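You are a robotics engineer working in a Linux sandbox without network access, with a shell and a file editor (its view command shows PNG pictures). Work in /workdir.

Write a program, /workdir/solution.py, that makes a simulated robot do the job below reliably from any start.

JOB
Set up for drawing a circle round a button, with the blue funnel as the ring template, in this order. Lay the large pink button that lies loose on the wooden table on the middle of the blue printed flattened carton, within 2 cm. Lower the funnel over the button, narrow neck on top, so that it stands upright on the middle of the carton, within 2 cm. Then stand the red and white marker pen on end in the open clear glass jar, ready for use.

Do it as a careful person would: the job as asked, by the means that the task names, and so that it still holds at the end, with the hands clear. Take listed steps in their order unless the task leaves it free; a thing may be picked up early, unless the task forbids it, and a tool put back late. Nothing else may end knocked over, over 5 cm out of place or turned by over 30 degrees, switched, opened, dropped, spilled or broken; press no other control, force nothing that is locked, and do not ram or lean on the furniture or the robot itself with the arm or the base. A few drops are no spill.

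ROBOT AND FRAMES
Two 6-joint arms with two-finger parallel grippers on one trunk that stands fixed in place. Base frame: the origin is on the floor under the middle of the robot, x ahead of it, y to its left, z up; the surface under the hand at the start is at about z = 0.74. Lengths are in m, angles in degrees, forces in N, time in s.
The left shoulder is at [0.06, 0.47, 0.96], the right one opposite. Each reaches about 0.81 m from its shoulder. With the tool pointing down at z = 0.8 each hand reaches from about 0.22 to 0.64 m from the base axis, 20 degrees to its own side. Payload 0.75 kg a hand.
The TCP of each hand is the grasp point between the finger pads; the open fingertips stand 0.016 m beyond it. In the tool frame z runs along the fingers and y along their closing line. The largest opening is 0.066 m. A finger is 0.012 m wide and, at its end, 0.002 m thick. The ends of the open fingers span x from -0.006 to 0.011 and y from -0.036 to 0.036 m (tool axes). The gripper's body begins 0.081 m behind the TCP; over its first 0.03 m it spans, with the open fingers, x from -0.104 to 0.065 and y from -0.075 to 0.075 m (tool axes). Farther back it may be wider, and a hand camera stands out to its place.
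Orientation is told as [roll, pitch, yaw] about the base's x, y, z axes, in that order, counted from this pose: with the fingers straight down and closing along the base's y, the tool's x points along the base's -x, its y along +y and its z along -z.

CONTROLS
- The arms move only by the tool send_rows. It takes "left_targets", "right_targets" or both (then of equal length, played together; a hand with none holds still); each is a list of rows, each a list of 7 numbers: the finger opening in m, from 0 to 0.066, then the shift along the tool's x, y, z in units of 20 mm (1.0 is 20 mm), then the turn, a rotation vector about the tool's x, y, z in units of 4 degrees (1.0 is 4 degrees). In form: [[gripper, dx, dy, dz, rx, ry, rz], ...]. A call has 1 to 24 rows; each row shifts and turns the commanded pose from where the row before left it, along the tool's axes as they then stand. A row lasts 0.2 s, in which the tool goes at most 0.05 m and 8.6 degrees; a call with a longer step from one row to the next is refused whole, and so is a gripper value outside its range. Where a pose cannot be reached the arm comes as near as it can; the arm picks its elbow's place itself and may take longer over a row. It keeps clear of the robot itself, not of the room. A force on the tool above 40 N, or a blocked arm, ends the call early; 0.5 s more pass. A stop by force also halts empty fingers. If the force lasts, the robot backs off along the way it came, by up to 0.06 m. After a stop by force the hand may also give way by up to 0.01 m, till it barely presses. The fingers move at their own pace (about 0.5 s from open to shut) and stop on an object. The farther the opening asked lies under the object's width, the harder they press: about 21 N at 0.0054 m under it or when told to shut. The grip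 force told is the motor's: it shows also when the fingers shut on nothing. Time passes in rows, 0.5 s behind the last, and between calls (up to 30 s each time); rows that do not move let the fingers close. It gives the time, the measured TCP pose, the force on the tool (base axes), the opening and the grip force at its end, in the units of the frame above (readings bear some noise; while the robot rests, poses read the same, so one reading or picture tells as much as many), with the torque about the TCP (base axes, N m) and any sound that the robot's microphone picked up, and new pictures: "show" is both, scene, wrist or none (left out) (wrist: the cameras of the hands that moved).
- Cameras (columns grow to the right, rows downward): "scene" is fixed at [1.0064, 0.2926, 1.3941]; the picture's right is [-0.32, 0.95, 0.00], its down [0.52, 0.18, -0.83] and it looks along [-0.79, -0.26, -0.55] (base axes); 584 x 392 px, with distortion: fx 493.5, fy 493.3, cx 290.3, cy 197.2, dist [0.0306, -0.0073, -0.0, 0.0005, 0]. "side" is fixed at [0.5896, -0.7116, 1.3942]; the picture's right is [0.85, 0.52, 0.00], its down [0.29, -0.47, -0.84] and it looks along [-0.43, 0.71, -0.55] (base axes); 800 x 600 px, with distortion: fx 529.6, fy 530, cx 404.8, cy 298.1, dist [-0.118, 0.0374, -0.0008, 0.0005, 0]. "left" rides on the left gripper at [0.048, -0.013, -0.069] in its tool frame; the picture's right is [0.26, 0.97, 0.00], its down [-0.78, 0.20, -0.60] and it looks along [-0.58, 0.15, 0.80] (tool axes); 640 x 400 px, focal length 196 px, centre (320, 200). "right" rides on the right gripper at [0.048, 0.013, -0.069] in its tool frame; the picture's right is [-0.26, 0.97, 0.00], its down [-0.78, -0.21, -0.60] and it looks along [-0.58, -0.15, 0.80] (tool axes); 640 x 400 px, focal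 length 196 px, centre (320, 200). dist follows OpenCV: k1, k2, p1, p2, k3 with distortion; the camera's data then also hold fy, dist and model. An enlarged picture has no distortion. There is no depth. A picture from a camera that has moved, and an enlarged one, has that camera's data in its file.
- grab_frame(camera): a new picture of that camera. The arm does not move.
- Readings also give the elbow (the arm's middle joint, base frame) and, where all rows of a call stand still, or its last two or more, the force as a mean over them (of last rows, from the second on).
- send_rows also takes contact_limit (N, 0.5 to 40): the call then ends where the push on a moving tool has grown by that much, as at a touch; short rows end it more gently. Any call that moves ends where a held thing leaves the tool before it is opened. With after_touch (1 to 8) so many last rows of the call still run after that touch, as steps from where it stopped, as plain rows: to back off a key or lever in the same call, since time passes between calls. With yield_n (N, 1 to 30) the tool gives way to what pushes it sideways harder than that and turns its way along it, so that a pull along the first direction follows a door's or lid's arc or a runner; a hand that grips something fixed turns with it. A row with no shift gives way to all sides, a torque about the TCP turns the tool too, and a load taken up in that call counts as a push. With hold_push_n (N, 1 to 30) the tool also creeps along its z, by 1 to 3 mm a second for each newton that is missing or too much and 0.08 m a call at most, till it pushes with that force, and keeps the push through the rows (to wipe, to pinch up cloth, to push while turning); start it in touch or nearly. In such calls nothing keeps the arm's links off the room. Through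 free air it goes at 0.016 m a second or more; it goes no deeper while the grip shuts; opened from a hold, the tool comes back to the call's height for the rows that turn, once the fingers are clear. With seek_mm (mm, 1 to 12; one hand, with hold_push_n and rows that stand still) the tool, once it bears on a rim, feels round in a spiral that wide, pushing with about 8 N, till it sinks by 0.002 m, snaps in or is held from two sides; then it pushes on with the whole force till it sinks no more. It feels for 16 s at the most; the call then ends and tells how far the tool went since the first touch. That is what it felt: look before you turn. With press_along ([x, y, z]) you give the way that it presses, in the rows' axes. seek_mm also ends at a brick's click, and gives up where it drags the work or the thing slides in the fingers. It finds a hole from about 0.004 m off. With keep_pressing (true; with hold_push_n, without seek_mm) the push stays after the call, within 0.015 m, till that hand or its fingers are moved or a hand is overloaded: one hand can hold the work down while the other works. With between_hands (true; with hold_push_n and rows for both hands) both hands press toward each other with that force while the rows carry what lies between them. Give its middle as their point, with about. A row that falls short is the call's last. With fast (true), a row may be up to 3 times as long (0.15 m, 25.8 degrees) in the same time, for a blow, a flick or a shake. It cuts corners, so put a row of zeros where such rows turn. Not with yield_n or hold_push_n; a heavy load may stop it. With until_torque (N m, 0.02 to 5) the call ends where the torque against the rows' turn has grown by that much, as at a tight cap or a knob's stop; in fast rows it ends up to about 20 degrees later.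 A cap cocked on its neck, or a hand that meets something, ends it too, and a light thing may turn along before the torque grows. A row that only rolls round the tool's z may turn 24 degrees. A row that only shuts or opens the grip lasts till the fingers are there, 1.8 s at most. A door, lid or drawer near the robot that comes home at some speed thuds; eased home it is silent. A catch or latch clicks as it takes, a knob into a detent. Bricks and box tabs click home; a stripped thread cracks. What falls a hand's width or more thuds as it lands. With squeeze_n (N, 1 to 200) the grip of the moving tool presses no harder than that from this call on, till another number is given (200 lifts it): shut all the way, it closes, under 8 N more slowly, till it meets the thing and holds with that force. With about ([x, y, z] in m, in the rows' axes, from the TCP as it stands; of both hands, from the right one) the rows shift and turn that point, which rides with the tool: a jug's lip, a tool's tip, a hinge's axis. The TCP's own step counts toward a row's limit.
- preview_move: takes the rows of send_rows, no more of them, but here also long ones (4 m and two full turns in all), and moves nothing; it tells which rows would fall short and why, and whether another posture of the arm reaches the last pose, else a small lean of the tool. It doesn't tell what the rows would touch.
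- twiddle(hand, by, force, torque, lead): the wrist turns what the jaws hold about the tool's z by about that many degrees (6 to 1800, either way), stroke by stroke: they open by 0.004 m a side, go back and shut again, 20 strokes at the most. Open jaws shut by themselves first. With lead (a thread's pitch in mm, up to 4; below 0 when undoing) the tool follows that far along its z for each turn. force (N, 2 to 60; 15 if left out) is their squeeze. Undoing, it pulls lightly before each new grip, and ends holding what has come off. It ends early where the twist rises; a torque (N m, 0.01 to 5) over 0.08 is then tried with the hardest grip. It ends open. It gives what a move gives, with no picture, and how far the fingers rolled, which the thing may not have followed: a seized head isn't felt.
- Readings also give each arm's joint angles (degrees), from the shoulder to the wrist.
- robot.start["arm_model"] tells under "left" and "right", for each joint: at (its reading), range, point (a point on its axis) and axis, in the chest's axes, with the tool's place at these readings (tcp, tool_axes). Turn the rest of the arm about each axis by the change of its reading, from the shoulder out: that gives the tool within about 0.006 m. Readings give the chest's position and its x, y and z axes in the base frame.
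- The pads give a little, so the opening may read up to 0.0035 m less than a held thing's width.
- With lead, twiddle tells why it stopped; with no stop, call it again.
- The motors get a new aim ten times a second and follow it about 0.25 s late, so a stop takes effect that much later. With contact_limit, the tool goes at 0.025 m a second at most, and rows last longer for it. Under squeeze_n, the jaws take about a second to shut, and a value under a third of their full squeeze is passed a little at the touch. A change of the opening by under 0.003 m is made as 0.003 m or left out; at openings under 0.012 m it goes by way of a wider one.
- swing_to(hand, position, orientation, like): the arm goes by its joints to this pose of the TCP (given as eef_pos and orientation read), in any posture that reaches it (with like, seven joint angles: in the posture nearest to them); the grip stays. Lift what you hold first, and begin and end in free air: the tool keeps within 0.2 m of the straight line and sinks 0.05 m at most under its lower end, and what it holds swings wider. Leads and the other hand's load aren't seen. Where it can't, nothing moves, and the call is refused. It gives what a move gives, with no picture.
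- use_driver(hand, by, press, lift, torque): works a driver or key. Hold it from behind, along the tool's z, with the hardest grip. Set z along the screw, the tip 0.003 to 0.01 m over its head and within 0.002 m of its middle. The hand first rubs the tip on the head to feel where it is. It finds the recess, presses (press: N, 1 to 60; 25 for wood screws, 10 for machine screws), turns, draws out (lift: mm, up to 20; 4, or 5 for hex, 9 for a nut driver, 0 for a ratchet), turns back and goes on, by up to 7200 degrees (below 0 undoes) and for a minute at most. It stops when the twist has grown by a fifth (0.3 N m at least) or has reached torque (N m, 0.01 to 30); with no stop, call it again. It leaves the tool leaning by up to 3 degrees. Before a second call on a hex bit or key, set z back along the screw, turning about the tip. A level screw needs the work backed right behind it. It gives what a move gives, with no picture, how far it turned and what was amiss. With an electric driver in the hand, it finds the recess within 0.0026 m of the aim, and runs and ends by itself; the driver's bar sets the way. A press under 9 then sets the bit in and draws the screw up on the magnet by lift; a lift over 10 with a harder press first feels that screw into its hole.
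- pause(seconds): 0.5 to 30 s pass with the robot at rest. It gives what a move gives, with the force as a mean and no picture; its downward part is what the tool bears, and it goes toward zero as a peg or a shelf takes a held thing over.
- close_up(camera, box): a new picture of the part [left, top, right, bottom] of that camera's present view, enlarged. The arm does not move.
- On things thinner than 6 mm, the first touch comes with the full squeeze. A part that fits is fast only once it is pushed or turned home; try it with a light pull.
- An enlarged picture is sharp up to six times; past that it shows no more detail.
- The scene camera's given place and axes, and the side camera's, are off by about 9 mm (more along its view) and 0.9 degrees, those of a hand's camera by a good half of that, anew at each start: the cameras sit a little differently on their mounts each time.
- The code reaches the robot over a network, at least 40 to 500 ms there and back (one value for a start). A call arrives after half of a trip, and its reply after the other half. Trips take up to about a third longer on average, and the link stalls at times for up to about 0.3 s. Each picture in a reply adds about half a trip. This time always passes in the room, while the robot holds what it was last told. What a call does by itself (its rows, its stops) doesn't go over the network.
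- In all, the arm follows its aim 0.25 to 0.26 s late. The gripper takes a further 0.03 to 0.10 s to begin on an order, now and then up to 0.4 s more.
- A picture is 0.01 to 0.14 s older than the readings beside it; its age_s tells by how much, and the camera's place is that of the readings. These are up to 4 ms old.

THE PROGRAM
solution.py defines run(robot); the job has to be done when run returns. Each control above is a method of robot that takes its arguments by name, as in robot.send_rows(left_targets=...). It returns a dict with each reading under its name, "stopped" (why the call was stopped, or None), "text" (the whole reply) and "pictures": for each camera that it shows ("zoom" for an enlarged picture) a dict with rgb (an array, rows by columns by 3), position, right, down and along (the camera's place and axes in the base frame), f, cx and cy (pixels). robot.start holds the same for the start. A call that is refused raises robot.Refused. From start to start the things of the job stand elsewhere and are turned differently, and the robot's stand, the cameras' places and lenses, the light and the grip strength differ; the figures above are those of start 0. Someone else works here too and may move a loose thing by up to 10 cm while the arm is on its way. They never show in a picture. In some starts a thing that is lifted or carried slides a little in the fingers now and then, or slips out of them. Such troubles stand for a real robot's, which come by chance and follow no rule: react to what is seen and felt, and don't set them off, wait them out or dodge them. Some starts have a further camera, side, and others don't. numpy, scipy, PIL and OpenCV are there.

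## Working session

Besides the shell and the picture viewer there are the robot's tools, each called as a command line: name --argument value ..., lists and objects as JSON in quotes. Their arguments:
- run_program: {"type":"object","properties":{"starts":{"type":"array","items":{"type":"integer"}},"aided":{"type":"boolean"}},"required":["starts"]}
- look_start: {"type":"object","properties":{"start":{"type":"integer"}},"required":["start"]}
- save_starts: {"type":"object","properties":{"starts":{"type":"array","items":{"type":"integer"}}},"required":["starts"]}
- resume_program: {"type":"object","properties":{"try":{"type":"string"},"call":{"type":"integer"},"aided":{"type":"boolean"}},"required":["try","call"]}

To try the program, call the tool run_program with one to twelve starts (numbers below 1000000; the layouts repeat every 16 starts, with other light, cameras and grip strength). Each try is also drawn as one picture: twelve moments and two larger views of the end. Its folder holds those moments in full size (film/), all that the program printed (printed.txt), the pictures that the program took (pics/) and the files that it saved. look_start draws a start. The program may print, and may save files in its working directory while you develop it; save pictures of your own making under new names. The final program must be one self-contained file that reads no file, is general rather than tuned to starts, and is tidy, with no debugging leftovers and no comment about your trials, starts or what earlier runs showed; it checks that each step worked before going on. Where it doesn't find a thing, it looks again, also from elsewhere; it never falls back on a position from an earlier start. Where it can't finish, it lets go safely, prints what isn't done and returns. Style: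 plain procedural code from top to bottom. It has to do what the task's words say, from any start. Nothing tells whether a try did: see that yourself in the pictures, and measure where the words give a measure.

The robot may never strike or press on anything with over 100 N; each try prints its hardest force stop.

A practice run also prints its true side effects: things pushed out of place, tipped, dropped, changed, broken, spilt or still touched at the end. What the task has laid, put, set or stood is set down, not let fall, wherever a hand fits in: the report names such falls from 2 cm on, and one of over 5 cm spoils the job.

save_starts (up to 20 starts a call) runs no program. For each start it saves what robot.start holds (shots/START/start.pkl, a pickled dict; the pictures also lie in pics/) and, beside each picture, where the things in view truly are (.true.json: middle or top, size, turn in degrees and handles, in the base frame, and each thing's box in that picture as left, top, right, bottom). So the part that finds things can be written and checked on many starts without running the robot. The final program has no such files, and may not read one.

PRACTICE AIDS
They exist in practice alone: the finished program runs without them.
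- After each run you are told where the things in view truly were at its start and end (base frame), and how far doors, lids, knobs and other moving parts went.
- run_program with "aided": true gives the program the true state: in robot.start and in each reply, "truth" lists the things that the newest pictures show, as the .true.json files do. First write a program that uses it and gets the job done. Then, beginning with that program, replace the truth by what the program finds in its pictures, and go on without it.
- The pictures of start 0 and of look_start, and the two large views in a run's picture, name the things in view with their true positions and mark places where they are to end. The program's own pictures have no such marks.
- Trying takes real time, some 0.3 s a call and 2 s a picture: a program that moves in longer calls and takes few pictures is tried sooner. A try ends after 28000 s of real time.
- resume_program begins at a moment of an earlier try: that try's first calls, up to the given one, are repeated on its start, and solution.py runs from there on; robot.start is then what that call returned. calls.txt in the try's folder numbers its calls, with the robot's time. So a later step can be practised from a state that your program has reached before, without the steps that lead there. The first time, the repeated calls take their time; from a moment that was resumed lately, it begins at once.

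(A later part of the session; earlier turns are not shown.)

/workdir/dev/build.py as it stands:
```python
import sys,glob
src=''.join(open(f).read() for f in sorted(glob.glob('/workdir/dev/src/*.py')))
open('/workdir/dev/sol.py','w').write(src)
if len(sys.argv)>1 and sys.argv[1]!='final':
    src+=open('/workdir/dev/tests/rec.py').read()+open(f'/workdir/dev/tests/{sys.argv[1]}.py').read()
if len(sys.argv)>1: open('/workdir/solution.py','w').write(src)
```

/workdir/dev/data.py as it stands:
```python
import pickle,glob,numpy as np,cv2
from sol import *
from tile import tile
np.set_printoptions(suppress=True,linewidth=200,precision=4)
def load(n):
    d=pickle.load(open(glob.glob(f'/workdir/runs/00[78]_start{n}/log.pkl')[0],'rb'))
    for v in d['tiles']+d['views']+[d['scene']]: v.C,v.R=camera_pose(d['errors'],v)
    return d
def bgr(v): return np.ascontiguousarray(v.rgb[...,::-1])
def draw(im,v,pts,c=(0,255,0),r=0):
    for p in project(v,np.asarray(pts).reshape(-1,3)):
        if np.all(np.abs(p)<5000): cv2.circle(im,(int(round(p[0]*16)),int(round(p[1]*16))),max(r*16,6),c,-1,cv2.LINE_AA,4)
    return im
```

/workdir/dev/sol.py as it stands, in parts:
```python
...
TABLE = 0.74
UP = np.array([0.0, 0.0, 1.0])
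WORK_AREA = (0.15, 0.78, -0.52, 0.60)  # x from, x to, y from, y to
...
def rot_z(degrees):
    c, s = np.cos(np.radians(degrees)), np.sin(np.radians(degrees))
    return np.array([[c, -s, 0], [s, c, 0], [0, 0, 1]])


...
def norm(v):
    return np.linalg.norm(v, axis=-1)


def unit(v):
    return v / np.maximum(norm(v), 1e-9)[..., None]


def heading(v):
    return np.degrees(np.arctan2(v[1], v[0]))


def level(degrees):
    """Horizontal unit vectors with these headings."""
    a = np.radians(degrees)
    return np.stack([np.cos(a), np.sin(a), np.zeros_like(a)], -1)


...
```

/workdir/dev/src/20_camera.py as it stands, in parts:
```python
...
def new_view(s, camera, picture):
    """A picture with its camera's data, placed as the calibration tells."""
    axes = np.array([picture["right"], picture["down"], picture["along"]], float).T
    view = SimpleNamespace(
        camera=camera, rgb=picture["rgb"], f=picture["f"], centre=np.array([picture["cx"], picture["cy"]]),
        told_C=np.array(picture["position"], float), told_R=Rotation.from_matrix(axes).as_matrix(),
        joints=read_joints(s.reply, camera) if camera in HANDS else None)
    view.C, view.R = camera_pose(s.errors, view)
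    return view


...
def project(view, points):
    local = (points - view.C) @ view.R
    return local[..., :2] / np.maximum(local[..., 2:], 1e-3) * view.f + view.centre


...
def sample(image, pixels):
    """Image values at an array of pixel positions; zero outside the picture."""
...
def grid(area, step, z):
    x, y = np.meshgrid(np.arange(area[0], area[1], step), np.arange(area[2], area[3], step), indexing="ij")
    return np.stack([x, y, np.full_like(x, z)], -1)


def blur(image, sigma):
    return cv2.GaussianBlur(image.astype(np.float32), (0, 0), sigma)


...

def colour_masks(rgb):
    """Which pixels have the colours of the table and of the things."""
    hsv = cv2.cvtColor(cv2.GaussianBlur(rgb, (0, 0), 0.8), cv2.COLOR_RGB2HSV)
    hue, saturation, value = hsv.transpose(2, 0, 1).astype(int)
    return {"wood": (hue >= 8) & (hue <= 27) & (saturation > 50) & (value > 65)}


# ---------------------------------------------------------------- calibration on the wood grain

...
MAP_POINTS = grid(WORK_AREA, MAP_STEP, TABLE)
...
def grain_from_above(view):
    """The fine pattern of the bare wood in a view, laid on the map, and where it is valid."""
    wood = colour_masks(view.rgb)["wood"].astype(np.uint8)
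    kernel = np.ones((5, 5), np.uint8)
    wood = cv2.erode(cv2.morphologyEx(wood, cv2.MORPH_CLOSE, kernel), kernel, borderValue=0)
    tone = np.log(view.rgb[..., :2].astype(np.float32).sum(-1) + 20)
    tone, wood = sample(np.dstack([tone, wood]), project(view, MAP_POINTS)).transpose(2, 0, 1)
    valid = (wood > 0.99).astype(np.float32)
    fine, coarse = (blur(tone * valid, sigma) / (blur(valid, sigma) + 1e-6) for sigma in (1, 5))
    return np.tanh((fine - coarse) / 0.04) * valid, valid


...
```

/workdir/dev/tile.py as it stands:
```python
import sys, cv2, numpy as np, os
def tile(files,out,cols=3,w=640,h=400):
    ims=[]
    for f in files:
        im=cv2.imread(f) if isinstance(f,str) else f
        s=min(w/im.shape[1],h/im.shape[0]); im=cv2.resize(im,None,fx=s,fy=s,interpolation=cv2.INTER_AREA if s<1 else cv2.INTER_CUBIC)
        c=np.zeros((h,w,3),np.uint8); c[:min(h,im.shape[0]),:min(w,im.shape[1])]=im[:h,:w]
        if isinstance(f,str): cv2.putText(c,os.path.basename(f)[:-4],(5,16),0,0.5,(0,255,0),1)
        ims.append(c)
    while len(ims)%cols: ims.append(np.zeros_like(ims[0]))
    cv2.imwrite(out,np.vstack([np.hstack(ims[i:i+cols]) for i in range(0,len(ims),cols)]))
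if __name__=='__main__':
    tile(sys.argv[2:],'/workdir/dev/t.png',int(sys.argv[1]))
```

```bash
cd /workdir/dev; python3 - <<'E'
p='src/20_camera.py'; t=open(p).read()
old=t[t.index('def colour_masks'):t.index('# ---------------------------------------------------------------- calibration on')]
new='''def colour_layers(rgb):
    """How far each pixel has the colours of the table and of the things, and how dark it is."""
    smooth = cv2.GaussianBlur(rgb, (0, 0), 0.6)
    hue, saturation, value = cv2.cvtColor(smooth, cv2.COLOR_RGB2HSV).transpose(2, 0, 1)
    masks = {
        "wood": (hue >= 8) & (hue <= 27) & (saturation > 50) & (value > 65),
        "teal": (hue >= 80) & (hue <= 104) & (saturation > 55) & (value > 45),
        "blue": (hue >= 106) & (hue <= 125) & (saturation > 85) & (value > 45),
        "pink": (hue >= 150) & (hue <= 178) & (saturation > 55) & (value > 90),
        "red": ((hue >= 172) | (hue <= 6)) & (saturation > 100) & (value > 55),
        "white": (saturation < 60) & (value > 115),
    }
    layers = {colour: blur(mask, 0.8) for colour, mask in masks.items()}
    layers["shade"] = -np.log(smooth[..., :2].sum(-1, dtype=np.float32) + 20)
    return layers


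'''
t=t.replace(old,new)
t=t.replace('''    wood = colour_masks(view.rgb)["wood"].astype(np.uint8)
''','''    wood = (view.layers["wood"] > 0.5).astype(np.uint8)
''')
t=t.replace('''    tone = np.log(view.rgb[..., :2].astype(np.float32).sum(-1) + 20)
    tone, wood = sample(np.dstack([tone, wood]), project(view, MAP_POINTS)).transpose(2, 0, 1)
''','''    tone, wood = sample(np.dstack([view.layers["shade"], wood]), project(view, MAP_POINTS)).transpose(2, 0, 1)
''')
t=t.replace('''        camera=camera, rgb=picture["rgb"], f=picture["f"], centre=np.array([picture["cx"], picture["cy"]]),
''','''        camera=camera, rgb=picture["rgb"], layers=colour_layers(picture["rgb"]),
        f=picture["f"], centre=np.array([picture["cx"], picture["cy"]]),
''')
open(p,'w').write(t)
E
cat > src/30_find.py <<'E'


# ---------------------------------------------------------------- finding the things
# A thing's outline is a list of (colour, points, outward normals). Its coordinates run along
# the thing's axis, across the line of sight, and towards the camera (upwards for the carton).


def arc(colour, along, radius, start=-180, end=165, count=24, outward=1):
    angles = np.radians(np.linspace(start, end, count))
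    normals = np.stack([np.zeros(count), np.sin(angles), np.cos(angles)], -1)
    return colour, normals * radius + (along, 0, 0), normals * outward


def line(colour, start, end, normal, count):
    return colour, np.linspace(start, end, count), np.tile(unit(np.array(normal, float)), (count, 1))


def flanks(colour, start, end, radius, count):
    return [line(colour, (start, side * radius, 0), (end, side * radius, 0), (0, side, 0), count) for side in (-1, 1)]


def band(colour, along, direction):
    return line(colour, (along, -0.004, 0.008), (along, 0.004, 0.008), (direction, 0, 0), 3)


BUTTON_RADIUS, BUTTON_HEIGHT = 0.0105, 0.004
CARTON_LENGTH, CARTON_WIDTH, CARTON_TOP = 0.279, 0.138, TABLE + 0.004
FUNNEL_RADIUS, NECK_RADIUS, FUNNEL_HEIGHT = 0.065, 0.028, 0.075
PEN_RADIUS, PEN_LENGTH = 0.009, 0.135
JAR_RADIUS, JAR_HEIGHT, JAR_FLOOR = 0.04, 0.131, 0.007

THINGS = {
    "button": SimpleNamespace(
        z=TABLE, lying=False, step=0.004, tint="pink",
        outline=[arc("pink", BUTTON_HEIGHT / 2, BUTTON_RADIUS)]),
    "carton": SimpleNamespace(
        z=CARTON_TOP, lying=True, step=0.014, tint="teal",
        outline=flanks("teal", -0.125, 0.125, CARTON_WIDTH / 2, 12)
        + [line("teal", (end * CARTON_LENGTH / 2, -0.058, 0), (end * CARTON_LENGTH / 2, 0.058, 0), (end, 0, 0), 10)
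           for end in (-1, 1)]),
    "funnel": SimpleNamespace(
        z=TABLE, lying=False, step=0.008, tint="blue",
        outline=[arc("blue", 0.0, FUNNEL_RADIUS, -75, 75, 12), arc("blue", 0.005, FUNNEL_RADIUS, 85, 125, 4),
                 arc("blue", 0.005, FUNNEL_RADIUS, -125, -85, 4), arc("blue", FUNNEL_HEIGHT, NECK_RADIUS, 90, 270, 10)]),
    "pen": SimpleNamespace(
        z=TABLE + PEN_RADIUS, lying=True, step=0.007, tint="red",
        outline=flanks("red", 0.026, 0.06, PEN_RADIUS, 5) + flanks("white", -0.052, 0.013, PEN_RADIUS, 6)
        + [band("red", 0.021, -1), band("white", 0.019, 1), band("white", -0.059, -1), band("red", -0.059, 1)]),
    "jar": SimpleNamespace(
        z=TABLE, lying=False, step=0.005, tint="wood",
        outline=flanks("shade", 0.012, 0.122, JAR_RADIUS - 0.001, 10)
        + [arc("shade", 0.003, JAR_RADIUS - 0.001, -70, 70, 10),
           arc("shade", JAR_HEIGHT, JAR_RADIUS - 0.002, -55, 55, 6, outward=-1)]),
}


def outline_fit(view, name, places, axes, gap):
    """For each pose, how clearly the colours change within gap of the thing's outline (up to 1)."""
    across = unit(np.cross(axes, UP if name == "carton" else view.C - places))
    frames = np.stack([axes, across, np.cross(across, axes)], -2)
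    fits = []
    for colour, points, normals in THINGS[name].outline:
        pixels = [project(view, places[:, None] + (points + side * gap * normals) @ frames) for side in (-1, 1)]
        inner, outer = (sample(view.layers[colour], probe) for probe in pixels)
        if colour == "shade":
            on_wood = np.minimum(*(sample(view.layers["wood"], probe) for probe in pixels))
            fits.append(np.tanh((inner - outer) / 0.15) * (on_wood > 0.9))
        else:
            fits.append(inner - outer)
    if name == "jar":
        fits[0] = fits[1] = np.minimum(fits[0], fits[1]) * 0.7 + (fits[0] + fits[1]) * 0.15
    return np.concatenate(fits, -1).mean(-1)


def best_fit(views, name, poses_of, guesses, step):
    """Refine the likeliest of some guesses (rows of lengths). Tells the pose and its fit in each view."""
    def total(rows, gap):
        return sum(outline_fit(view, name, *poses_of(rows), max(gap, 0.002)) for view in views)

    scores = np.concatenate([total(guesses[k:k + 5000], 0.7 * step) for k in range(0, len(guesses), 5000)])
    moves = np.array(list(np.ndindex(*[5] * guesses.shape[1]))) - 2
    results = []
    for _ in range(4):
        row = guesses[scores.argmax()]
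        scores[norm(guesses - row) < 3 * step] = -np.inf
        for fine in step / 2 ** np.arange(1, 6):
            row = row + fine * moves[total(row + fine * moves, 1.5 * fine).argmax()]
        results.append(row)
    place, axis = poses_of(np.array(results)[[total(np.array(results), 0.003).argmax()]])
    fits = np.array([outline_fit(view, name, place, axis, 0.003)[0] for view in views])
    return SimpleNamespace(place=place[0], axis=axis[0], fits=fits)


def find_standing(views, name, area, z=None):
    """The best pose of a thing that rests on the table, or at height z, within an area."""
    thing = THINGS[name]
    spots = grid(area, thing.step, z or thing.z)
    tinted = np.max([sample(view.layers[thing.tint], project(view, spots)) for view in views], 0) > 0.5
    guesses = spots[cv2.dilate(tinted.astype(np.uint8), np.ones((15, 15), np.uint8)) > 0][:, :2]
    if len(guesses) == 0:
        return None
    lever = 0.13 if name == "carton" else 0.06
    if thing.lying:
        turns = np.arange(0, (1 if name == "carton" else 2) * np.pi * lever, thing.step)
        guesses = np.column_stack([np.repeat(guesses, len(turns), 0), np.tile(turns, len(guesses))])

    def poses_of(rows):
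        places = np.column_stack([rows[:, :2], np.full(len(rows), spots[0, 0, 2])])
        return places, level(np.degrees(rows[:, 2] / lever)) if thing.lying else np.tile(UP, (len(rows), 1))

    return best_fit(views, name, poses_of, guesses, thing.step)
E
python3 build.py
sed -i "s/    return d$/    for v in d['tiles']+d['views']+d['parked']+[z for zs in d['zooms'].values() for z in zs if z]: v.layers=colour_layers(v.rgb)\n    return d/" data.py
cat >> data.py <<'E'
NAMES={'button':'large button','carton':'blue flattened carton','funnel':'wide funnel','pen':'marker pen','jar':'glass storage jar'}
def err(f,t,name):
    if f is None: return 'none'
    e=(f.place-t['centre'])[:2]*1000; a=(heading(f.axis)-t['yaw']+180)%360-180
    if name=='carton': a=(a+90)%180-90
    return '%6.1f %6.1f %s max %.2f sum %.2f'%(*e,'%5.1f'%a if THINGS[name].lying else '     ',f.fits.max(),f.fits.sum())
E
cat > f4.py <<'E'
from data import *
import time,sys
for n in range(16,32):
    d=load(n)
    for name in sys.argv[1:]:
        t0=time.time(); out=[]
        for vs in (d['tiles']+d['views'],d['tiles']):
            out.append(err(find_standing(vs,name,WORK_AREA),d['truth'][NAMES[name]],name))
        print(n,name,' | '.join(out),'%.1fs'%(time.time()-t0))
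E
export OMP_NUM_THREADS=1; (python3 f4.py button carton funnel | sort -k2,2 -s > o1.txt & python3 f4.py pen jar | sort -k2,2 -s > o2.txt; wait); cat o1.txt o2.txt
```

```text
16 button   -4.9    1.9       max 1.00 sum 5.23 |   -4.9    2.1       max 1.00 sum 1.00 0.1s
17 button    6.5   -4.5       max 1.00 sum 7.33 |    6.6   -4.2       max 1.00 sum 2.00 0.2s
18 button    4.4   -5.5       max 1.00 sum 6.34 |    4.3   -5.2       max 1.00 sum 1.00 0.2s
19 button   -1.0    1.4       max 1.00 sum 5.22 |   -1.4    1.5       max 1.00 sum 1.00 0.1s
20 button    2.1    0.1       max 1.00 sum 8.88 |    2.1    0.4       max 1.00 sum 1.00 0.1s
21 button   -2.0    2.4       max 1.00 sum 6.14 |   -2.5    2.3       max 0.98 sum 0.98 0.1s
22 button   -3.0   -5.1       max 1.00 sum 6.30 |   -3.5   -5.2       max 1.00 sum 1.00 0.2s
23 button   -4.0   -5.9       max 1.00 sum 6.39 |   -4.2   -5.7       max 1.00 sum 1.00 0.2s
24 button   -1.5   -6.7       max 1.00 sum 8.30 |   -1.9   -6.4       max 0.99 sum 1.31 0.2s
25 button    4.8    6.4       max 1.00 sum 4.58 |    4.5    6.6       max 1.00 sum 1.00 0.2s
26 button   -0.6   -5.0       max 1.00 sum 5.25 |   -0.6   -4.9       max 1.00 sum 1.00 0.1s
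27 button    1.8   -8.6       max 1.00 sum 8.46 |    1.8   -8.9       max 1.00 sum 1.50 0.2s
28 button    4.1    6.4       max 1.00 sum 5.79 |    3.5    6.6       max 1.00 sum 1.03 0.1s
29 button   -2.1   -2.4       max 0.99 sum 6.09 |   -2.2   -2.6       max 1.00 sum 1.00 0.1s
30 button    3.3    4.0       max 1.00 sum 6.12 |    3.0    4.3       max 1.00 sum 1.00 0.2s
31 button    3.3    2.3       max 1.00 sum 6.73 |    3.5    2.1       max 1.00 sum 1.00 0.1s
16 carton   -6.0    0.8   0.5 max 0.71 sum 7.32 |   -5.6    0.3   0.4 max 0.51 sum 1.32 3.7s
17 carton    6.2   -2.6  -0.7 max 0.93 sum 7.01 |    6.6   -2.6  -0.5 max 0.92 sum 1.54 2.6s
18 carton    6.3   -3.5   0.0 max 0.78 sum 6.96 |    6.8   -3.1  -0.3 max 0.63 sum 1.04 4.3s
19 carton   -2.0    1.1   0.1 max 0.83 sum 6.25 |   -2.0    0.6  -0.1 max 0.48 sum 1.25 3.4s
20 carton    2.6    0.3  -0.4 max 0.93 sum 6.55 |    3.0    0.3  -0.4 max 0.94 sum 1.25 2.5s
21 carton   -2.7    0.3   0.0 max 0.74 sum 6.66 |   -1.9    0.3   0.0 max 0.57 sum 1.26 2.9s
22 carton   -0.6   -1.4  -0.9 max 0.91 sum 6.22 |   -0.6   -1.9  -0.7 max 0.91 sum 1.19 3.9s
23 carton   -3.8   -3.9  -0.4 max 0.92 sum 7.25 |   -3.4   -4.8  -0.4 max 0.92 sum 1.12 4.1s
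24 carton    0.2   -5.2  -0.6 max 0.71 sum 6.38 |    0.6   -4.8  -0.8 max 0.59 sum 1.02 4.0s
25 carton    2.3    4.3   0.6 max 0.90 sum 6.90 |    2.3    3.8   0.4 max 0.91 sum 1.12 4.0s
26 carton    0.3   -2.8  -0.9 max 0.79 sum 6.75 |    1.6   -3.2  -0.9 max 0.64 sum 1.09 3.1s
27 carton    3.4   -6.2  -1.0 max 0.74 sum 6.57 |    4.3   -6.2  -0.8 max 0.54 sum 1.04 4.7s
28 carton   -0.7    3.3   1.3 max 0.77 sum 6.54 |    0.1    2.4   1.2 max 0.71 sum 1.26 2.9s
29 carton   -1.0   -1.1  -0.8 max 0.80 sum 6.10 |   -0.6   -1.6  -0.8 max 0.81 sum 1.23 3.1s
30 carton    2.3    3.3  -0.0 max 0.73 sum 6.96 |    3.2    2.9  -0.0 max 0.47 sum 1.30 4.1s
31 carton    2.7    1.1  -0.2 max 0.75 sum 6.89 |    2.7   -0.2  -0.2 max 0.56 sum 1.19 4.0s
16 funnel   -5.0    0.0       max 0.98 sum 4.58 |   -4.2    0.8       max 1.00 sum 1.00 0.3s
17 funnel    4.0   -3.7       max 0.99 sum 5.81 |    4.0   -2.7       max 0.99 sum 1.28 0.3s
18 funnel    3.0   -3.2       max 0.90 sum 5.95 |    2.5   -3.0       max 0.84 sum 1.30 0.3s
19 funnel   -0.5   -0.2       max 0.99 sum 4.16 |   -1.0    0.5       max 1.00 sum 1.00 0.3s
20 funnel    1.0    0.0       max 0.87 sum 5.98 |    0.8    0.0       max 0.60 sum 1.55 0.3s
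21 funnel   -1.7    1.5       max 0.68 sum 5.43 |   -1.2    1.8       max 0.61 sum 1.16 0.3s
22 funnel   -6.7   -1.7       max 0.81 sum 5.99 |   -6.7   -1.0       max 0.66 sum 1.21 0.3s
23 funnel   -5.5   -5.2       max 0.85 sum 5.96 |   -6.2   -4.0       max 0.76 sum 0.76 0.4s
24 funnel   -3.0   -4.2       max 0.92 sum 6.01 |   -2.5   -4.5       max 0.93 sum 0.93 0.3s
25 funnel    6.3    4.0       max 0.86 sum 5.17 |    6.0    4.5       max 0.85 sum 0.85 0.3s
26 funnel   -1.2   -3.5       max 0.99 sum 6.08 |   -1.0   -3.2       max 0.99 sum 1.39 0.3s
27 funnel    1.3   -7.7       max 0.85 sum 6.36 |    1.0   -7.7       max 0.73 sum 1.36 0.3s
28 funnel    5.8    3.8       max 0.97 sum 5.34 |    5.5    4.3       max 0.97 sum 0.97 0.3s
29 funnel   -3.0   -1.0       max 0.84 sum 5.27 |   -3.5   -1.5       max 0.82 sum 1.00 0.3s
30 funnel    3.5    2.8       max 0.84 sum 5.78 |    3.5    3.0       max 0.61 sum 1.16 0.3s
31 funnel    3.5    0.8       max 0.96 sum 6.10 |    4.0    1.0       max 0.98 sum 0.98 0.3s
16 jar   -6.5   -1.8       max 0.67 sum 2.55 |   -7.0   -3.8       max 0.71 sum 0.71 2.3s
17 jar    7.3   -1.1       max 0.71 sum 4.38 |    8.3   -4.3       max 0.72 sum 0.94 2.2s
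18 jar    7.9   -3.3       max 0.76 sum 3.95 |    7.6   -3.9       max 0.17 sum 0.58 2.3s
19 jar   -3.9    1.5       max 0.71 sum 3.55 |   -3.1    0.1       max 0.71 sum 0.71 2.0s
20 jar    2.1    0.3       max 0.78 sum 2.65 |    5.2   -2.0       max 0.62 sum 0.81 2.8s
21 jar   -3.8   -0.9       max 0.82 sum 3.42 |   -2.7   -0.6       max 0.83 sum 0.83 2.7s
22 jar    4.1   -4.7       max 0.75 sum 3.20 |    7.2   -7.8       max 0.74 sum 0.74 2.6s
23 jar   -1.6   -4.4       max 0.57 sum 2.94 |   -1.3   -6.2       max 0.58 sum 0.90 2.8s
24 jar    1.8   -6.5       max 0.67 sum 3.54 |    0.4   -5.7       max 0.58 sum 0.74 2.3s
25 jar   -1.8    4.7       max 0.73 sum 4.46 |   -1.2    3.1       max 0.72 sum 0.89 2.8s
26 jar    3.8   -4.3       max 0.73 sum 3.58 |    4.8   -5.6       max 0.75 sum 0.75 2.6s
27 jar    5.9   -7.6       max 0.69 sum 2.29 |    4.8   -7.9       max 0.70 sum 0.73 2.4s
28 jar   -2.1    4.0       max 0.67 sum 2.18 |   -1.2    2.5       max 0.61 sum 0.61 2.2s
29 jar    1.7   -3.6       max 0.81 sum 3.51 |    2.0   -3.8       max 0.81 sum 0.96 2.8s
30 jar    0.4    2.8       max 0.69 sum 3.93 |   -3.3    5.8       max 0.69 sum 0.78 2.5s
31 jar    0.5    1.4       max 0.72 sum 3.76 |    1.0   -1.1       max 0.77 sum 0.96 1.7s
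16 pen   -5.6    0.4  -0.0 max 0.94 sum 5.92 |   -5.4    0.0   0.2 max 0.86 sum 0.86 3.7s
17 pen    6.5   -1.8  -0.9 max 1.00 sum 6.00 |    6.3   -2.0  -0.9 max 0.87 sum 0.87 4.5s
18 pen    7.2   -3.1  -0.5 max 0.92 sum 7.11 |    7.2   -3.1  -0.5 max 0.76 sum 1.37 5.7s
19 pen   -2.7    2.6  -0.3 max 0.94 sum 6.74 |   -2.7    2.4  -0.3 max 0.93 sum 0.93 3.4s
20 pen    2.0    1.4  -0.2 max 0.98 sum 4.99 |    2.2    1.4  -0.2 max 0.98 sum 0.98 4.3s
21 pen   -2.4   -0.8  -1.0 max 0.99 sum 5.22 |   -2.4   -1.1  -1.0 max 0.99 sum 0.99 4.6s
22 pen    3.7   -4.2  -1.1 max 0.99 sum 6.66 |    3.7   -4.0  -1.1 max 0.91 sum 0.91 4.5s
23 pen   -3.3   -1.2  -0.6 max 0.97 sum 7.01 |   -3.5   -1.6  -0.1 max 0.97 sum 0.97 4.3s
24 pen    3.8   -3.8  -0.7 max 1.00 sum 4.15 |    3.8   -3.6  -0.5 max 1.00 sum 1.00 3.8s
25 pen   -1.3    5.5   0.3 max 0.97 sum 7.47 |   -1.5    5.5   0.4 max 0.97 sum 0.97 4.5s
26 pen    4.1   -2.3  -0.8 max 0.93 sum 4.96 |    3.9   -2.3  -0.8 max 0.88 sum 1.37 4.3s
27 pen    4.2   -5.5  -0.1 max 0.88 sum 7.57 |    4.2   -5.2  -0.1 max 0.88 sum 2.41 5.3s
28 pen   -0.9    5.0   0.6 max 0.97 sum 6.44 |   -0.7    4.1   0.6 max 0.86 sum 0.86 3.7s
29 pen    2.4   -2.4  -0.7 max 0.98 sum 6.93 |    2.4   -2.7  -0.5 max 0.96 sum 0.96 4.7s
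30 pen    1.1    2.6   0.6 max 1.00 sum 7.42 |    1.1    2.8   0.4 max 0.95 sum 0.95 4.2s
31 pen    1.8    1.2  -0.3 max 0.96 sum 5.00 |    1.8    1.2  -0.1 max 0.86 sum 0.86 3.0s
```

```bash
cd /workdir/dev
cat > f5.py <<'E'
from data import *
import time,sys
def rigid(A,B):
    a,b=A.mean(0),B.mean(0); H=(A-a).T@(B-b); th=np.arctan2(H[0,1]-H[1,0],H[0,0]+H[1,1]); R=rot_z(np.degrees(th))[:2,:2]
    return lambda P:(P-a)@R.T+b
for n in range(int(sys.argv[1]),32,2):
    d=load(n); vs=d['tiles']+d['views']
    T={k:np.array(d['truth'][v]['centre']) for k,v in NAMES.items()}
    near=lambda k,r=.05:(T[k][0]-r,T[k][0]+r,T[k][1]-r,T[k][1]+r)
    F={k:find_standing(vs,k,near(k)) for k in NAMES}
    m=rigid(np.array([T[k][:2] for k in NAMES]),np.array([F[k].place[:2] for k in NAMES]))
    out='%d '%n+' '.join('%s %4.1f %4.1f'%(k,*(1000*(F[k].place[:2]-m(T[k][:2])))) for k in NAMES)
    for k in ('jar','pen','button'):
        z=d['zooms'][NAMES[k]][0]
        f=find_standing([z],k,near(k,.12))
        out+=' | zoom %s %4.1f %4.1f (%.2f)'%(k,*(1000*(f.place[:2]-m(T[k][:2]))),f.fits[0])
    # false positives
    out+='\n    absent:'
    for k in NAMES:
        r={'button':.03,'carton':.2,'funnel':.12,'pen':.1,'jar':.07}[k]; A=WORK_AREA; x,y=T[k][:2]
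        fs=[find_standing(vs,k,a) for a in ((A[0],A[1],A[2],y-r),(A[0],A[1],y+r,A[3]),(x+r,A[1],y-r,y+r)) if a[1]>a[0] and a[3]>a[2]]
        fs=[f for f in fs if f and norm((f.place-T[k])[:2])>r/2]
        f=max(fs,key=lambda f:f.fits.sum()) if fs else None
        out+=' %s %s'%(k,'%.2f/%.2f@%.2f,%.2f'%(f.fits.max(),f.fits.sum(),*f.place[:2]) if f else '-')
    print(out)
E
export OMP_NUM_THREADS=1; python3 f5.py 16 > o1.txt & python3 f5.py 17 > o2.txt; wait; cat o1.txt o2.txt
```

```text
16 button  0.2  1.2 carton -0.3  0.3 funnel -0.3  0.0 pen  0.5  0.6 jar -0.0 -2.1 | zoom jar  0.6 -6.8 (0.75) | zoom pen  0.9 -0.1 (0.91) | zoom button  0.3  1.3 (1.00)
    absent: button - carton 0.04/0.33@0.49,0.18 funnel 0.05/0.15@0.72,0.15 pen 0.16/0.37@0.56,-0.17 jar 0.16/0.94@0.61,0.17
18 button -0.1 -0.3 carton  0.3  0.1 funnel -0.3 -0.6 pen -0.4 -0.1 jar  0.5  1.0 | zoom jar  0.7  0.2 (0.79) | zoom pen -0.2 -0.6 (1.00) | zoom button -0.1  0.3 (0.99)
    absent: button 0.57/0.57@0.70,0.58 carton 0.40/1.56@0.58,0.01 funnel 0.14/0.14@0.34,-0.45 pen 0.14/0.68@0.68,-0.16 jar 0.25/0.76@0.74,-0.31
20 button  0.4 -0.1 carton  0.6 -0.2 funnel -0.5 -0.6 pen -0.3  0.8 jar -0.2  0.0 | zoom jar  3.0 -2.5 (0.74) | zoom pen  0.4  0.6 (1.00) | zoom button  0.4 -0.0 (1.00)
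    absent: button - carton - funnel 0.14/0.14@0.31,-0.42 pen 0.15/0.43@0.58,0.00 jar 0.19/0.90@0.61,0.22
22 button -0.1  1.2 carton  0.5  0.3 funnel -0.8  0.5 pen  0.7 -1.9 jar -0.4 -0.1 | zoom jar  3.2 -3.5 (0.71) | zoom pen  1.4 -1.9 (0.95) | zoom button -0.2  0.9 (1.00)
    absent: button 0.34/0.68@0.31,0.23 carton 0.09/0.72@0.27,0.17 funnel 0.11/0.16@0.31,-0.44 pen 0.10/0.45@0.57,-0.16 jar 0.17/0.80@0.61,0.17
24 button  0.0  0.5 carton  0.2 -0.6 funnel -0.3 -0.1 pen -0.2  0.5 jar  0.3 -0.4 | zoom jar  0.8 -0.5 (0.80) | zoom pen -0.0  0.9 (1.00) | zoom button -0.4  0.1 (1.00)
    absent: button 0.23/0.37@0.35,0.42 carton 0.17/1.02@0.53,0.19 funnel 0.11/0.13@0.32,-0.31 pen 0.08/0.32@0.56,-0.10 jar 0.18/0.70@0.62,0.21
26 button  0.2  0.0 carton -0.7  0.4 funnel  0.3 -0.3 pen -0.1  0.3 jar  0.4 -0.4 | zoom jar  2.1 -2.0 (0.75) | zoom pen  0.4  0.0 (0.91) | zoom button  0.2  0.2 (1.00)
    absent: button - carton 0.09/0.17@0.30,0.53 funnel 0.14/0.16@0.37,-0.39 pen 0.08/0.28@0.55,-0.19 jar 0.14/0.76@0.62,0.12
28 button  0.4  0.2 carton -1.2  0.4 funnel  0.5 -0.7 pen  0.5  1.4 jar -0.1 -1.3 | zoom jar  1.3 -3.2 (0.59) | zoom pen  0.7  0.5 (0.91) | zoom button  0.2  0.6 (1.00)
    absent: button - carton 0.17/1.49@0.49,0.14 funnel 0.12/0.13@0.47,-0.42 pen 0.17/0.81@0.68,-0.10 jar 0.34/1.06@0.40,-0.22
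30 button  0.2 -0.0 carton  0.2  0.2 funnel -0.1 -0.4 pen  0.0  0.4 jar -0.3 -0.3 | zoom jar  2.5 -2.3 (0.74) | zoom pen  0.7  0.6 (0.97) | zoom button -0.3  0.6 (0.98)
    absent: button 0.22/0.44@0.33,0.26 carton 0.13/1.28@0.56,0.17 funnel 0.09/0.16@0.43,-0.43 pen 0.13/0.45@0.68,-0.10 jar 0.23/1.03@0.74,-0.20
17 button  1.1 -0.7 carton  0.3  0.2 funnel -0.8 -1.5 pen -0.7  0.5 jar  0.1  1.6 | zoom jar  2.0 -1.8 (0.73) | zoom pen -0.5  0.1 (0.91) | zoom button  1.3 -0.4 (1.00)
    absent: button 0.49/0.68@0.79,-0.26 carton 0.09/0.70@0.52,0.14 funnel 0.11/0.40@0.79,0.06 pen 0.44/1.23@0.76,-0.21 jar 0.19/1.13@0.16,-0.17
19 button  0.1 -0.3 carton  0.0 -0.1 funnel  0.1 -1.5 pen  0.1  1.7 jar -0.3  0.3 | zoom jar  1.6 -2.6 (0.70) | zoom pen  0.5  1.2 (0.96) | zoom button -0.3 -0.3 (1.00)
    absent: button - carton 0.17/0.20@0.23,0.51 funnel 0.14/0.15@0.54,-0.48 pen 0.16/0.41@0.62,-0.25 jar 0.19/0.77@0.71,0.18
21 button -0.2  1.3 carton -0.2  0.1 funnel -0.1  1.0 pen  1.0 -0.9 jar -0.5 -1.6 | zoom jar  0.4 -1.2 (0.84) | zoom pen  0.8 -0.9 (0.98) | zoom button -0.7  1.2 (0.98)
    absent: button - carton 0.05/0.28@0.27,0.29 funnel 0.06/0.06@0.50,-0.28 pen 0.14/0.45@0.56,-0.13 jar 0.17/0.84@0.40,-0.08
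23 button  0.7 -0.8 carton  0.0 -0.2 funnel  0.1 -1.4 pen -1.2  2.2 jar  0.4  0.2 | zoom jar  0.7 -0.6 (0.72) | zoom pen -1.6  2.2 (0.99) | zoom button  0.7 -0.7 (1.00)
    absent: button 0.38/1.04@0.35,0.31 carton 0.13/0.88@0.60,0.10 funnel 0.14/0.14@0.67,0.59 pen 0.13/0.69@0.65,-0.17 jar 0.12/0.73@0.51,0.01
25 button  0.4 -0.6 carton -0.3 -0.2 funnel  0.2 -0.8 pen -0.4  1.5 jar  0.1  0.1 | zoom jar  0.9 -1.0 (0.74) | zoom pen  0.0  1.5 (0.99) | zoom button  0.1 -0.4 (1.00)
    absent: button - carton 0.07/0.17@0.30,0.56 funnel 0.09/0.16@0.41,-0.46 pen 0.14/0.29@0.60,-0.24 jar 0.15/0.90@0.66,0.13
27 button -0.1 -0.5 carton  0.6  0.2 funnel  0.2 -0.9 pen -1.0  1.1 jar  0.5  0.1 | zoom jar -0.5 -0.1 (0.70) | zoom pen -0.6  1.1 (1.00) | zoom button -0.4 -0.6 (1.00)
    absent: button 0.08/0.27@0.39,0.31 carton 0.21/1.27@0.56,0.14 funnel 0.12/0.14@0.48,-0.30 pen 0.18/0.47@0.65,0.46 jar 0.07/0.58@0.19,-0.22
29 button  0.1  1.1 carton -0.6 -0.1 funnel -0.3  0.9 pen  0.9 -1.3 jar -0.1 -0.6 | zoom jar  0.4 -0.8 (0.82) | zoom pen  0.9 -1.5 (0.98) | zoom button  0.0  1.2 (0.99)
    absent: button - carton 0.07/0.28@0.36,0.26 funnel 0.06/0.06@0.48,-0.29 pen 0.07/0.37@0.56,-0.14 jar 0.12/0.66@0.56,0.04
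31 button  0.2  0.2 carton -0.1 -0.1 funnel -0.1 -0.3 pen  0.6 -0.1 jar -0.5  0.4 | zoom jar -0.5 -3.7 (0.76) | zoom pen  0.8 -0.6 (0.92) | zoom button  0.3  0.0 (1.00)
    absent: button 0.26/0.78@0.38,0.32 carton 0.10/0.49@0.57,0.08 funnel 0.11/0.14@0.38,-0.38 pen 0.14/0.93@0.55,-0.04 jar 0.17/0.84@0.67,0.17
```

```bash
cd /workdir/dev; cat > f6.py <<'E'
import json,glob,collections,numpy as np
A=collections.defaultdict(set)
for f in glob.glob('/workdir/shots/*/pics/*.true.json'):
    for t in json.load(open(f))['things']:
        A[t['name']].add((tuple(t['centre']),tuple(t['size']),t['yaw'],t['foot_top_z'][1]))
for k,v in A.items():
    c=np.array([a[0] for a in v]); 
    if c[:,0].min()<.9 and abs(c[:,1]).min()<.8: print(k,len(v),'x',c[:,0].min(),c[:,0].max(),'y',c[:,1].min(),c[:,1].max(),list(v)[0][1:])
E
python3 f6.py
cat > f7.py <<'E'
from data import *
import sol
D=[load(n) for n in range(16,32)]
def rigid(A,B):
    a,b=A.mean(0),B.mean(0); H=(A-a).T@(B-b); th=np.arctan2(H[0,1]-H[1,0],H[0,0]+H[1,1]); R=rot_z(np.degrees(th))[:2,:2]
    return lambda P:(P-a)@R.T+b
for d in D:
    vs=d['tiles']+d['views']; T={k:np.array(d['truth'][v]['centre']) for k,v in NAMES.items()}
    near=lambda k,r=.02:(T[k][0]-r,T[k][0]+r,T[k][1]-r,T[k][1]+r)
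    F={k:find_standing(vs,k,near(k)) for k in NAMES}
    m=rigid(np.array([T[k][:2] for k in NAMES]),np.array([F[k].place[:2] for k in NAMES]))
    d['J']=m(T['jar'][:2]); d['A']=near('jar'); d['pe']=(F['pen'].place[:2]-m(T['pen'][:2]))@F['pen'].axis[:2]
print('pen along',np.mean([d['pe'] for d in D]))
for r1,r2,r3 in ((.039,.039,.038),(.0393,.039,.038),(.0396,.039,.038),(.0393,.040,.038),(.0393,.040,.04),(.0393,.041,.04),(.0396,.04,.04),(.0393,.041,.036)):
    THINGS['jar'].outline=flanks("shade",0.012,0.122,r1,10)+[arc("shade",0.003,r2,-70,70,10),arc("shade",JAR_HEIGHT,r3,-55,55,6,outward=-1)]
    E=[];S=[];H=[]
    for d in D:
        z=d['zooms']['glass storage jar'][0]; f=find_standing([z],'jar',d['A']); E.append((f.place[:2]-d['J'])@unit((z.C-f.place)[:2])); S.append(f.fits[0])
        for v in d['views'][5:]:
            f=find_standing([v],'jar',d['A'])
            if f and f.fits[0]>.45: H.append((f.place[:2]-d['J'])@unit((v.C-f.place)[:2]))
    print(r1,r2,r3,'%.1f +- %.1f fit %.2f'%(np.mean(E)*1e3,np.std(E)*1e3,np.mean(S)),'hand %d %.1f +- %.1f'%(len(H),np.mean(H)*1e3,np.std(H)*1e3))
E
python3 f7.py
```

```text
large button 16 x 0.535 0.644 y -0.219 -0.011 ((0.021, 0.02, 0.004), 27.0, 0.744)
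blue flattened carton 17 x 0.309 0.544 y -0.043 0.136 ((0.279, 0.138, 0.004), 170.0, 0.744)
wide funnel 16 x 0.264 0.534 y -0.333 -0.14 ((0.13, 0.13, 0.075), 14.0, 0.815)
marker pen 16 x 0.259 0.487 y 0.18 0.459 ((0.135, 0.02, 0.018), -9.0, 0.758)
glass storage jar 16 x 0.365 0.539 y 0.233 0.39 ((0.08, 0.08, 0.131), 40.0, 0.871)
bag of safety pins 6 x 0.556 0.606 y 0.155 0.255 ((0.144, 0.094, 0.014), 90.0, 0.754)
bag of white labels 6 x 0.579 0.629 y 0.162 0.262 ((0.147, 0.07, 0.023), 90.0, 0.764)
bag of black cord ends 1 x 0.615 0.615 y 0.121 0.121 ((0.074, 0.09, 0.014), 90.0, 0.754)
bag of olive buttons 1 x 0.682 0.682 y 0.221 0.221 ((0.101, 0.121, 0.014), 90.0, 0.754)Traceback (most recent call last):
  File "/workdir/dev/f7.py", line 11, in <module>
    m=rigid(np.array([T[k][:2] for k in NAMES]),np.array([F[k].place[:2] for k in NAMES]))
                                                          ^^^^^^^^^^
AttributeError: 'NoneType' object has no attribute 'place'
```

```bash
cd /workdir/dev; sed -i 's/F={k:find_standing(vs,k,near(k)) for k in NAMES}/F={k:find_standing(vs,k,near(k,.05)) for k in NAMES}/' f7.py; OMP_NUM_THREADS=1 python3 f7.py > o1.txt &
cat > f8.py <<'E'
from data import *
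ims=[]
for n in (18,20,23,24,28,31):
    d=load(n); P=grid((0.05,1.0,-.6,.95),.002,TABLE)
    st=[]
    for v in d['views']+d['parked']+[d['scene']]:
        im=sample(v.rgb,project(v,P)).astype(float); im[im.max(-1)<55]=np.nan; st.append(im)
    im=np.nan_to_num(np.nanmedian(st,0)).astype(np.uint8)[...,::-1].copy()
    for x in np.arange(.1,1,.1): cv2.line(im,(0,int((x-.05)/.002)),(999,int((x-.05)/.002)),(0,255,0) if abs(x-.5)<.01 else (90,90,90),1)
    for y in np.arange(-.5,1,.1): cv2.line(im,(int((y+.6)/.002),0),(int((y+.6)/.002),999),(0,255,0) if abs(y)<.01 or abs(y-.5)<.01 else (90,90,90),1)
    ims.append(im)
tile(ims,'t.png',2,775,475)
E
OMP_NUM_THREADS=1 python3 f8.py 2>/dev/null; wait; cat o1.txt
```

```text
pen along -0.0003533774725063522
0.039 0.039 0.038 2.0 +- 2.4 fit 0.74 hand 35 3.4 +- 5.2
0.0393 0.039 0.038 1.2 +- 2.4 fit 0.74 hand 34 2.9 +- 4.6
0.0396 0.039 0.038 0.4 +- 2.7 fit 0.74 hand 35 2.5 +- 4.4
0.0393 0.04 0.038 0.5 +- 2.1 fit 0.75 hand 34 2.3 +- 5.4
0.0393 0.04 0.04 -0.6 +- 3.0 fit 0.75 hand 32 2.7 +- 5.7
0.0393 0.041 0.04 -1.3 +- 3.1 fit 0.75 hand 32 1.6 +- 6.1
0.0396 0.04 0.04 -0.1 +- 2.7 fit 0.75 hand 33 1.9 +- 5.3
0.0393 0.041 0.036 0.1 +- 1.1 fit 0.73 hand 32 2.0 +- 5.3
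```

View /workdir/dev/t.png

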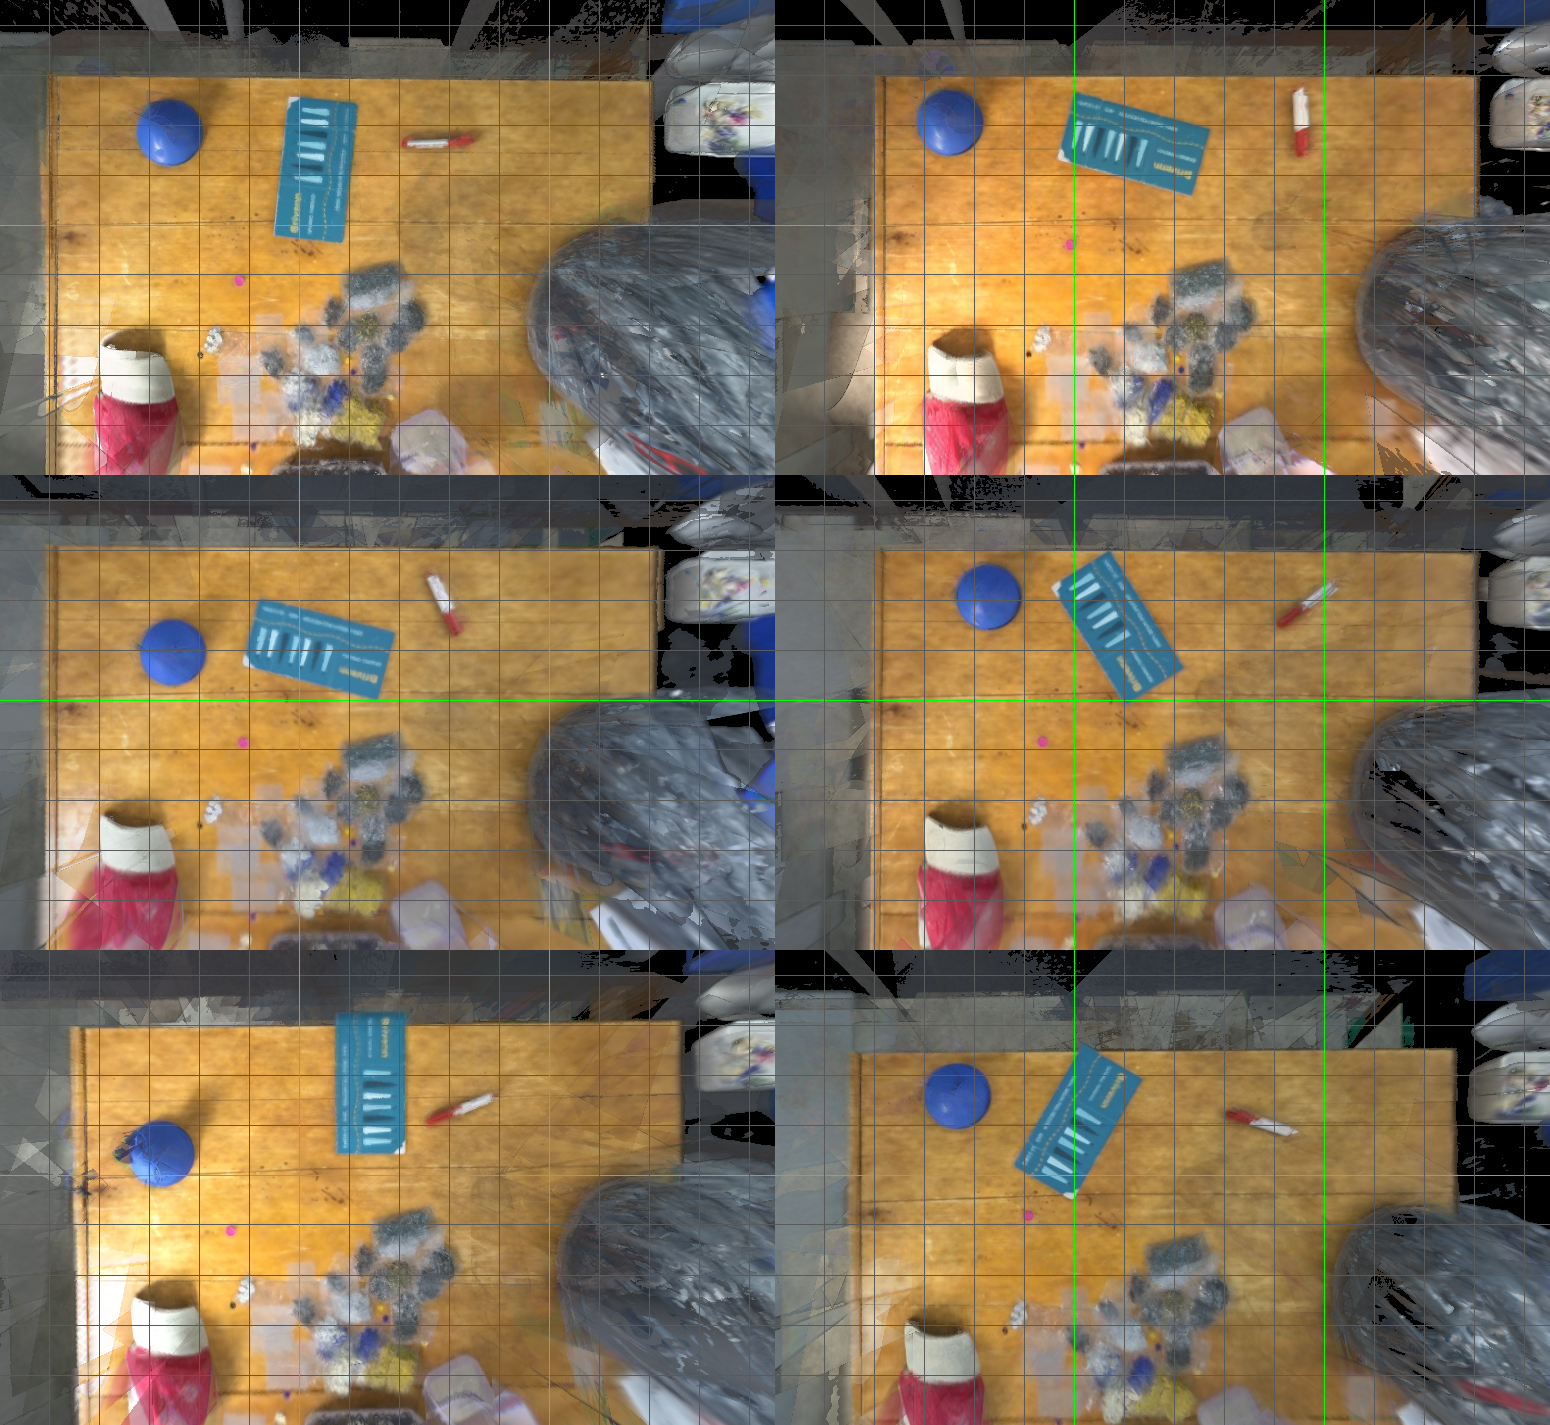

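```bash
cd /workdir/dev; sed -i 's/^for r1,r2,r3 in .*/for r1,r2,r3 in ((.0393,.041,.036),(.0393,.041,.035),(.0393,.0415,.035),(.0396,.041,.036),(.0396,.0405,.036),(.0393,.042,.034)):/' f7.py; OMP_NUM_THREADS=1 python3 f7.py > o1.txt &
cat > f8.py <<'E'
from data import *
ims=[]
for n in (18,19,20,23,24,28,31,25):
    d=load(n); A=(0.1,.9,-.7,.8)
    cells=grid(A,.01,TABLE)+np.arange(0.005,.2,.02)[:,None,None,None]*UP
    clear=np.max([sample(v.layers['wood']+v.layers['teal'],project(v,cells)) for v in d['tiles']+d['views']+d['parked']],0)>.9
    H=.02*np.sum(np.cumsum(clear,0)==0,0)
    im=cv2.applyColorMap(cv2.resize((H/.2*255).astype(np.uint8),None,fx=5,fy=5,interpolation=0),cv2.COLORMAP_JET)
    for x in np.arange(.1,1,.1): cv2.line(im,(0,int((x-.1)/.002)),(999,int((x-.1)/.002)),(0,255,0) if abs(x-.5)<.01 else (90,90,90),1)
    for y in np.arange(-.7,1,.1): cv2.line(im,(int((y+.7)/.002),0),(int((y+.7)/.002),999),(0,255,0) if abs(y)<.01 or abs(y-.5)<.01 else (90,90,90),1)
    ims.append(im)
tile(ims,'t.png',2,750,400)
E
OMP_NUM_THREADS=1 python3 f8.py; wait; cat o1.txt
```

```text
pen along -0.0003533774725063522
0.0393 0.041 0.036 0.1 +- 1.1 fit 0.73 hand 32 2.0 +- 5.3
0.0393 0.041 0.035 0.7 +- 0.6 fit 0.73 hand 32 2.0 +- 5.0
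0.0393 0.0415 0.035 -0.0 +- 0.9 fit 0.72 hand 31 2.0 +- 5.3
0.0396 0.041 0.036 0.3 +- 0.8 fit 0.73 hand 32 1.4 +- 4.9
0.0396 0.0405 0.036 0.8 +- 0.9 fit 0.73 hand 33 1.8 +- 4.6
0.0393 0.042 0.034 -2.8 +- 3.7 fit 0.69 hand 31 2.9 +- 5.5
```

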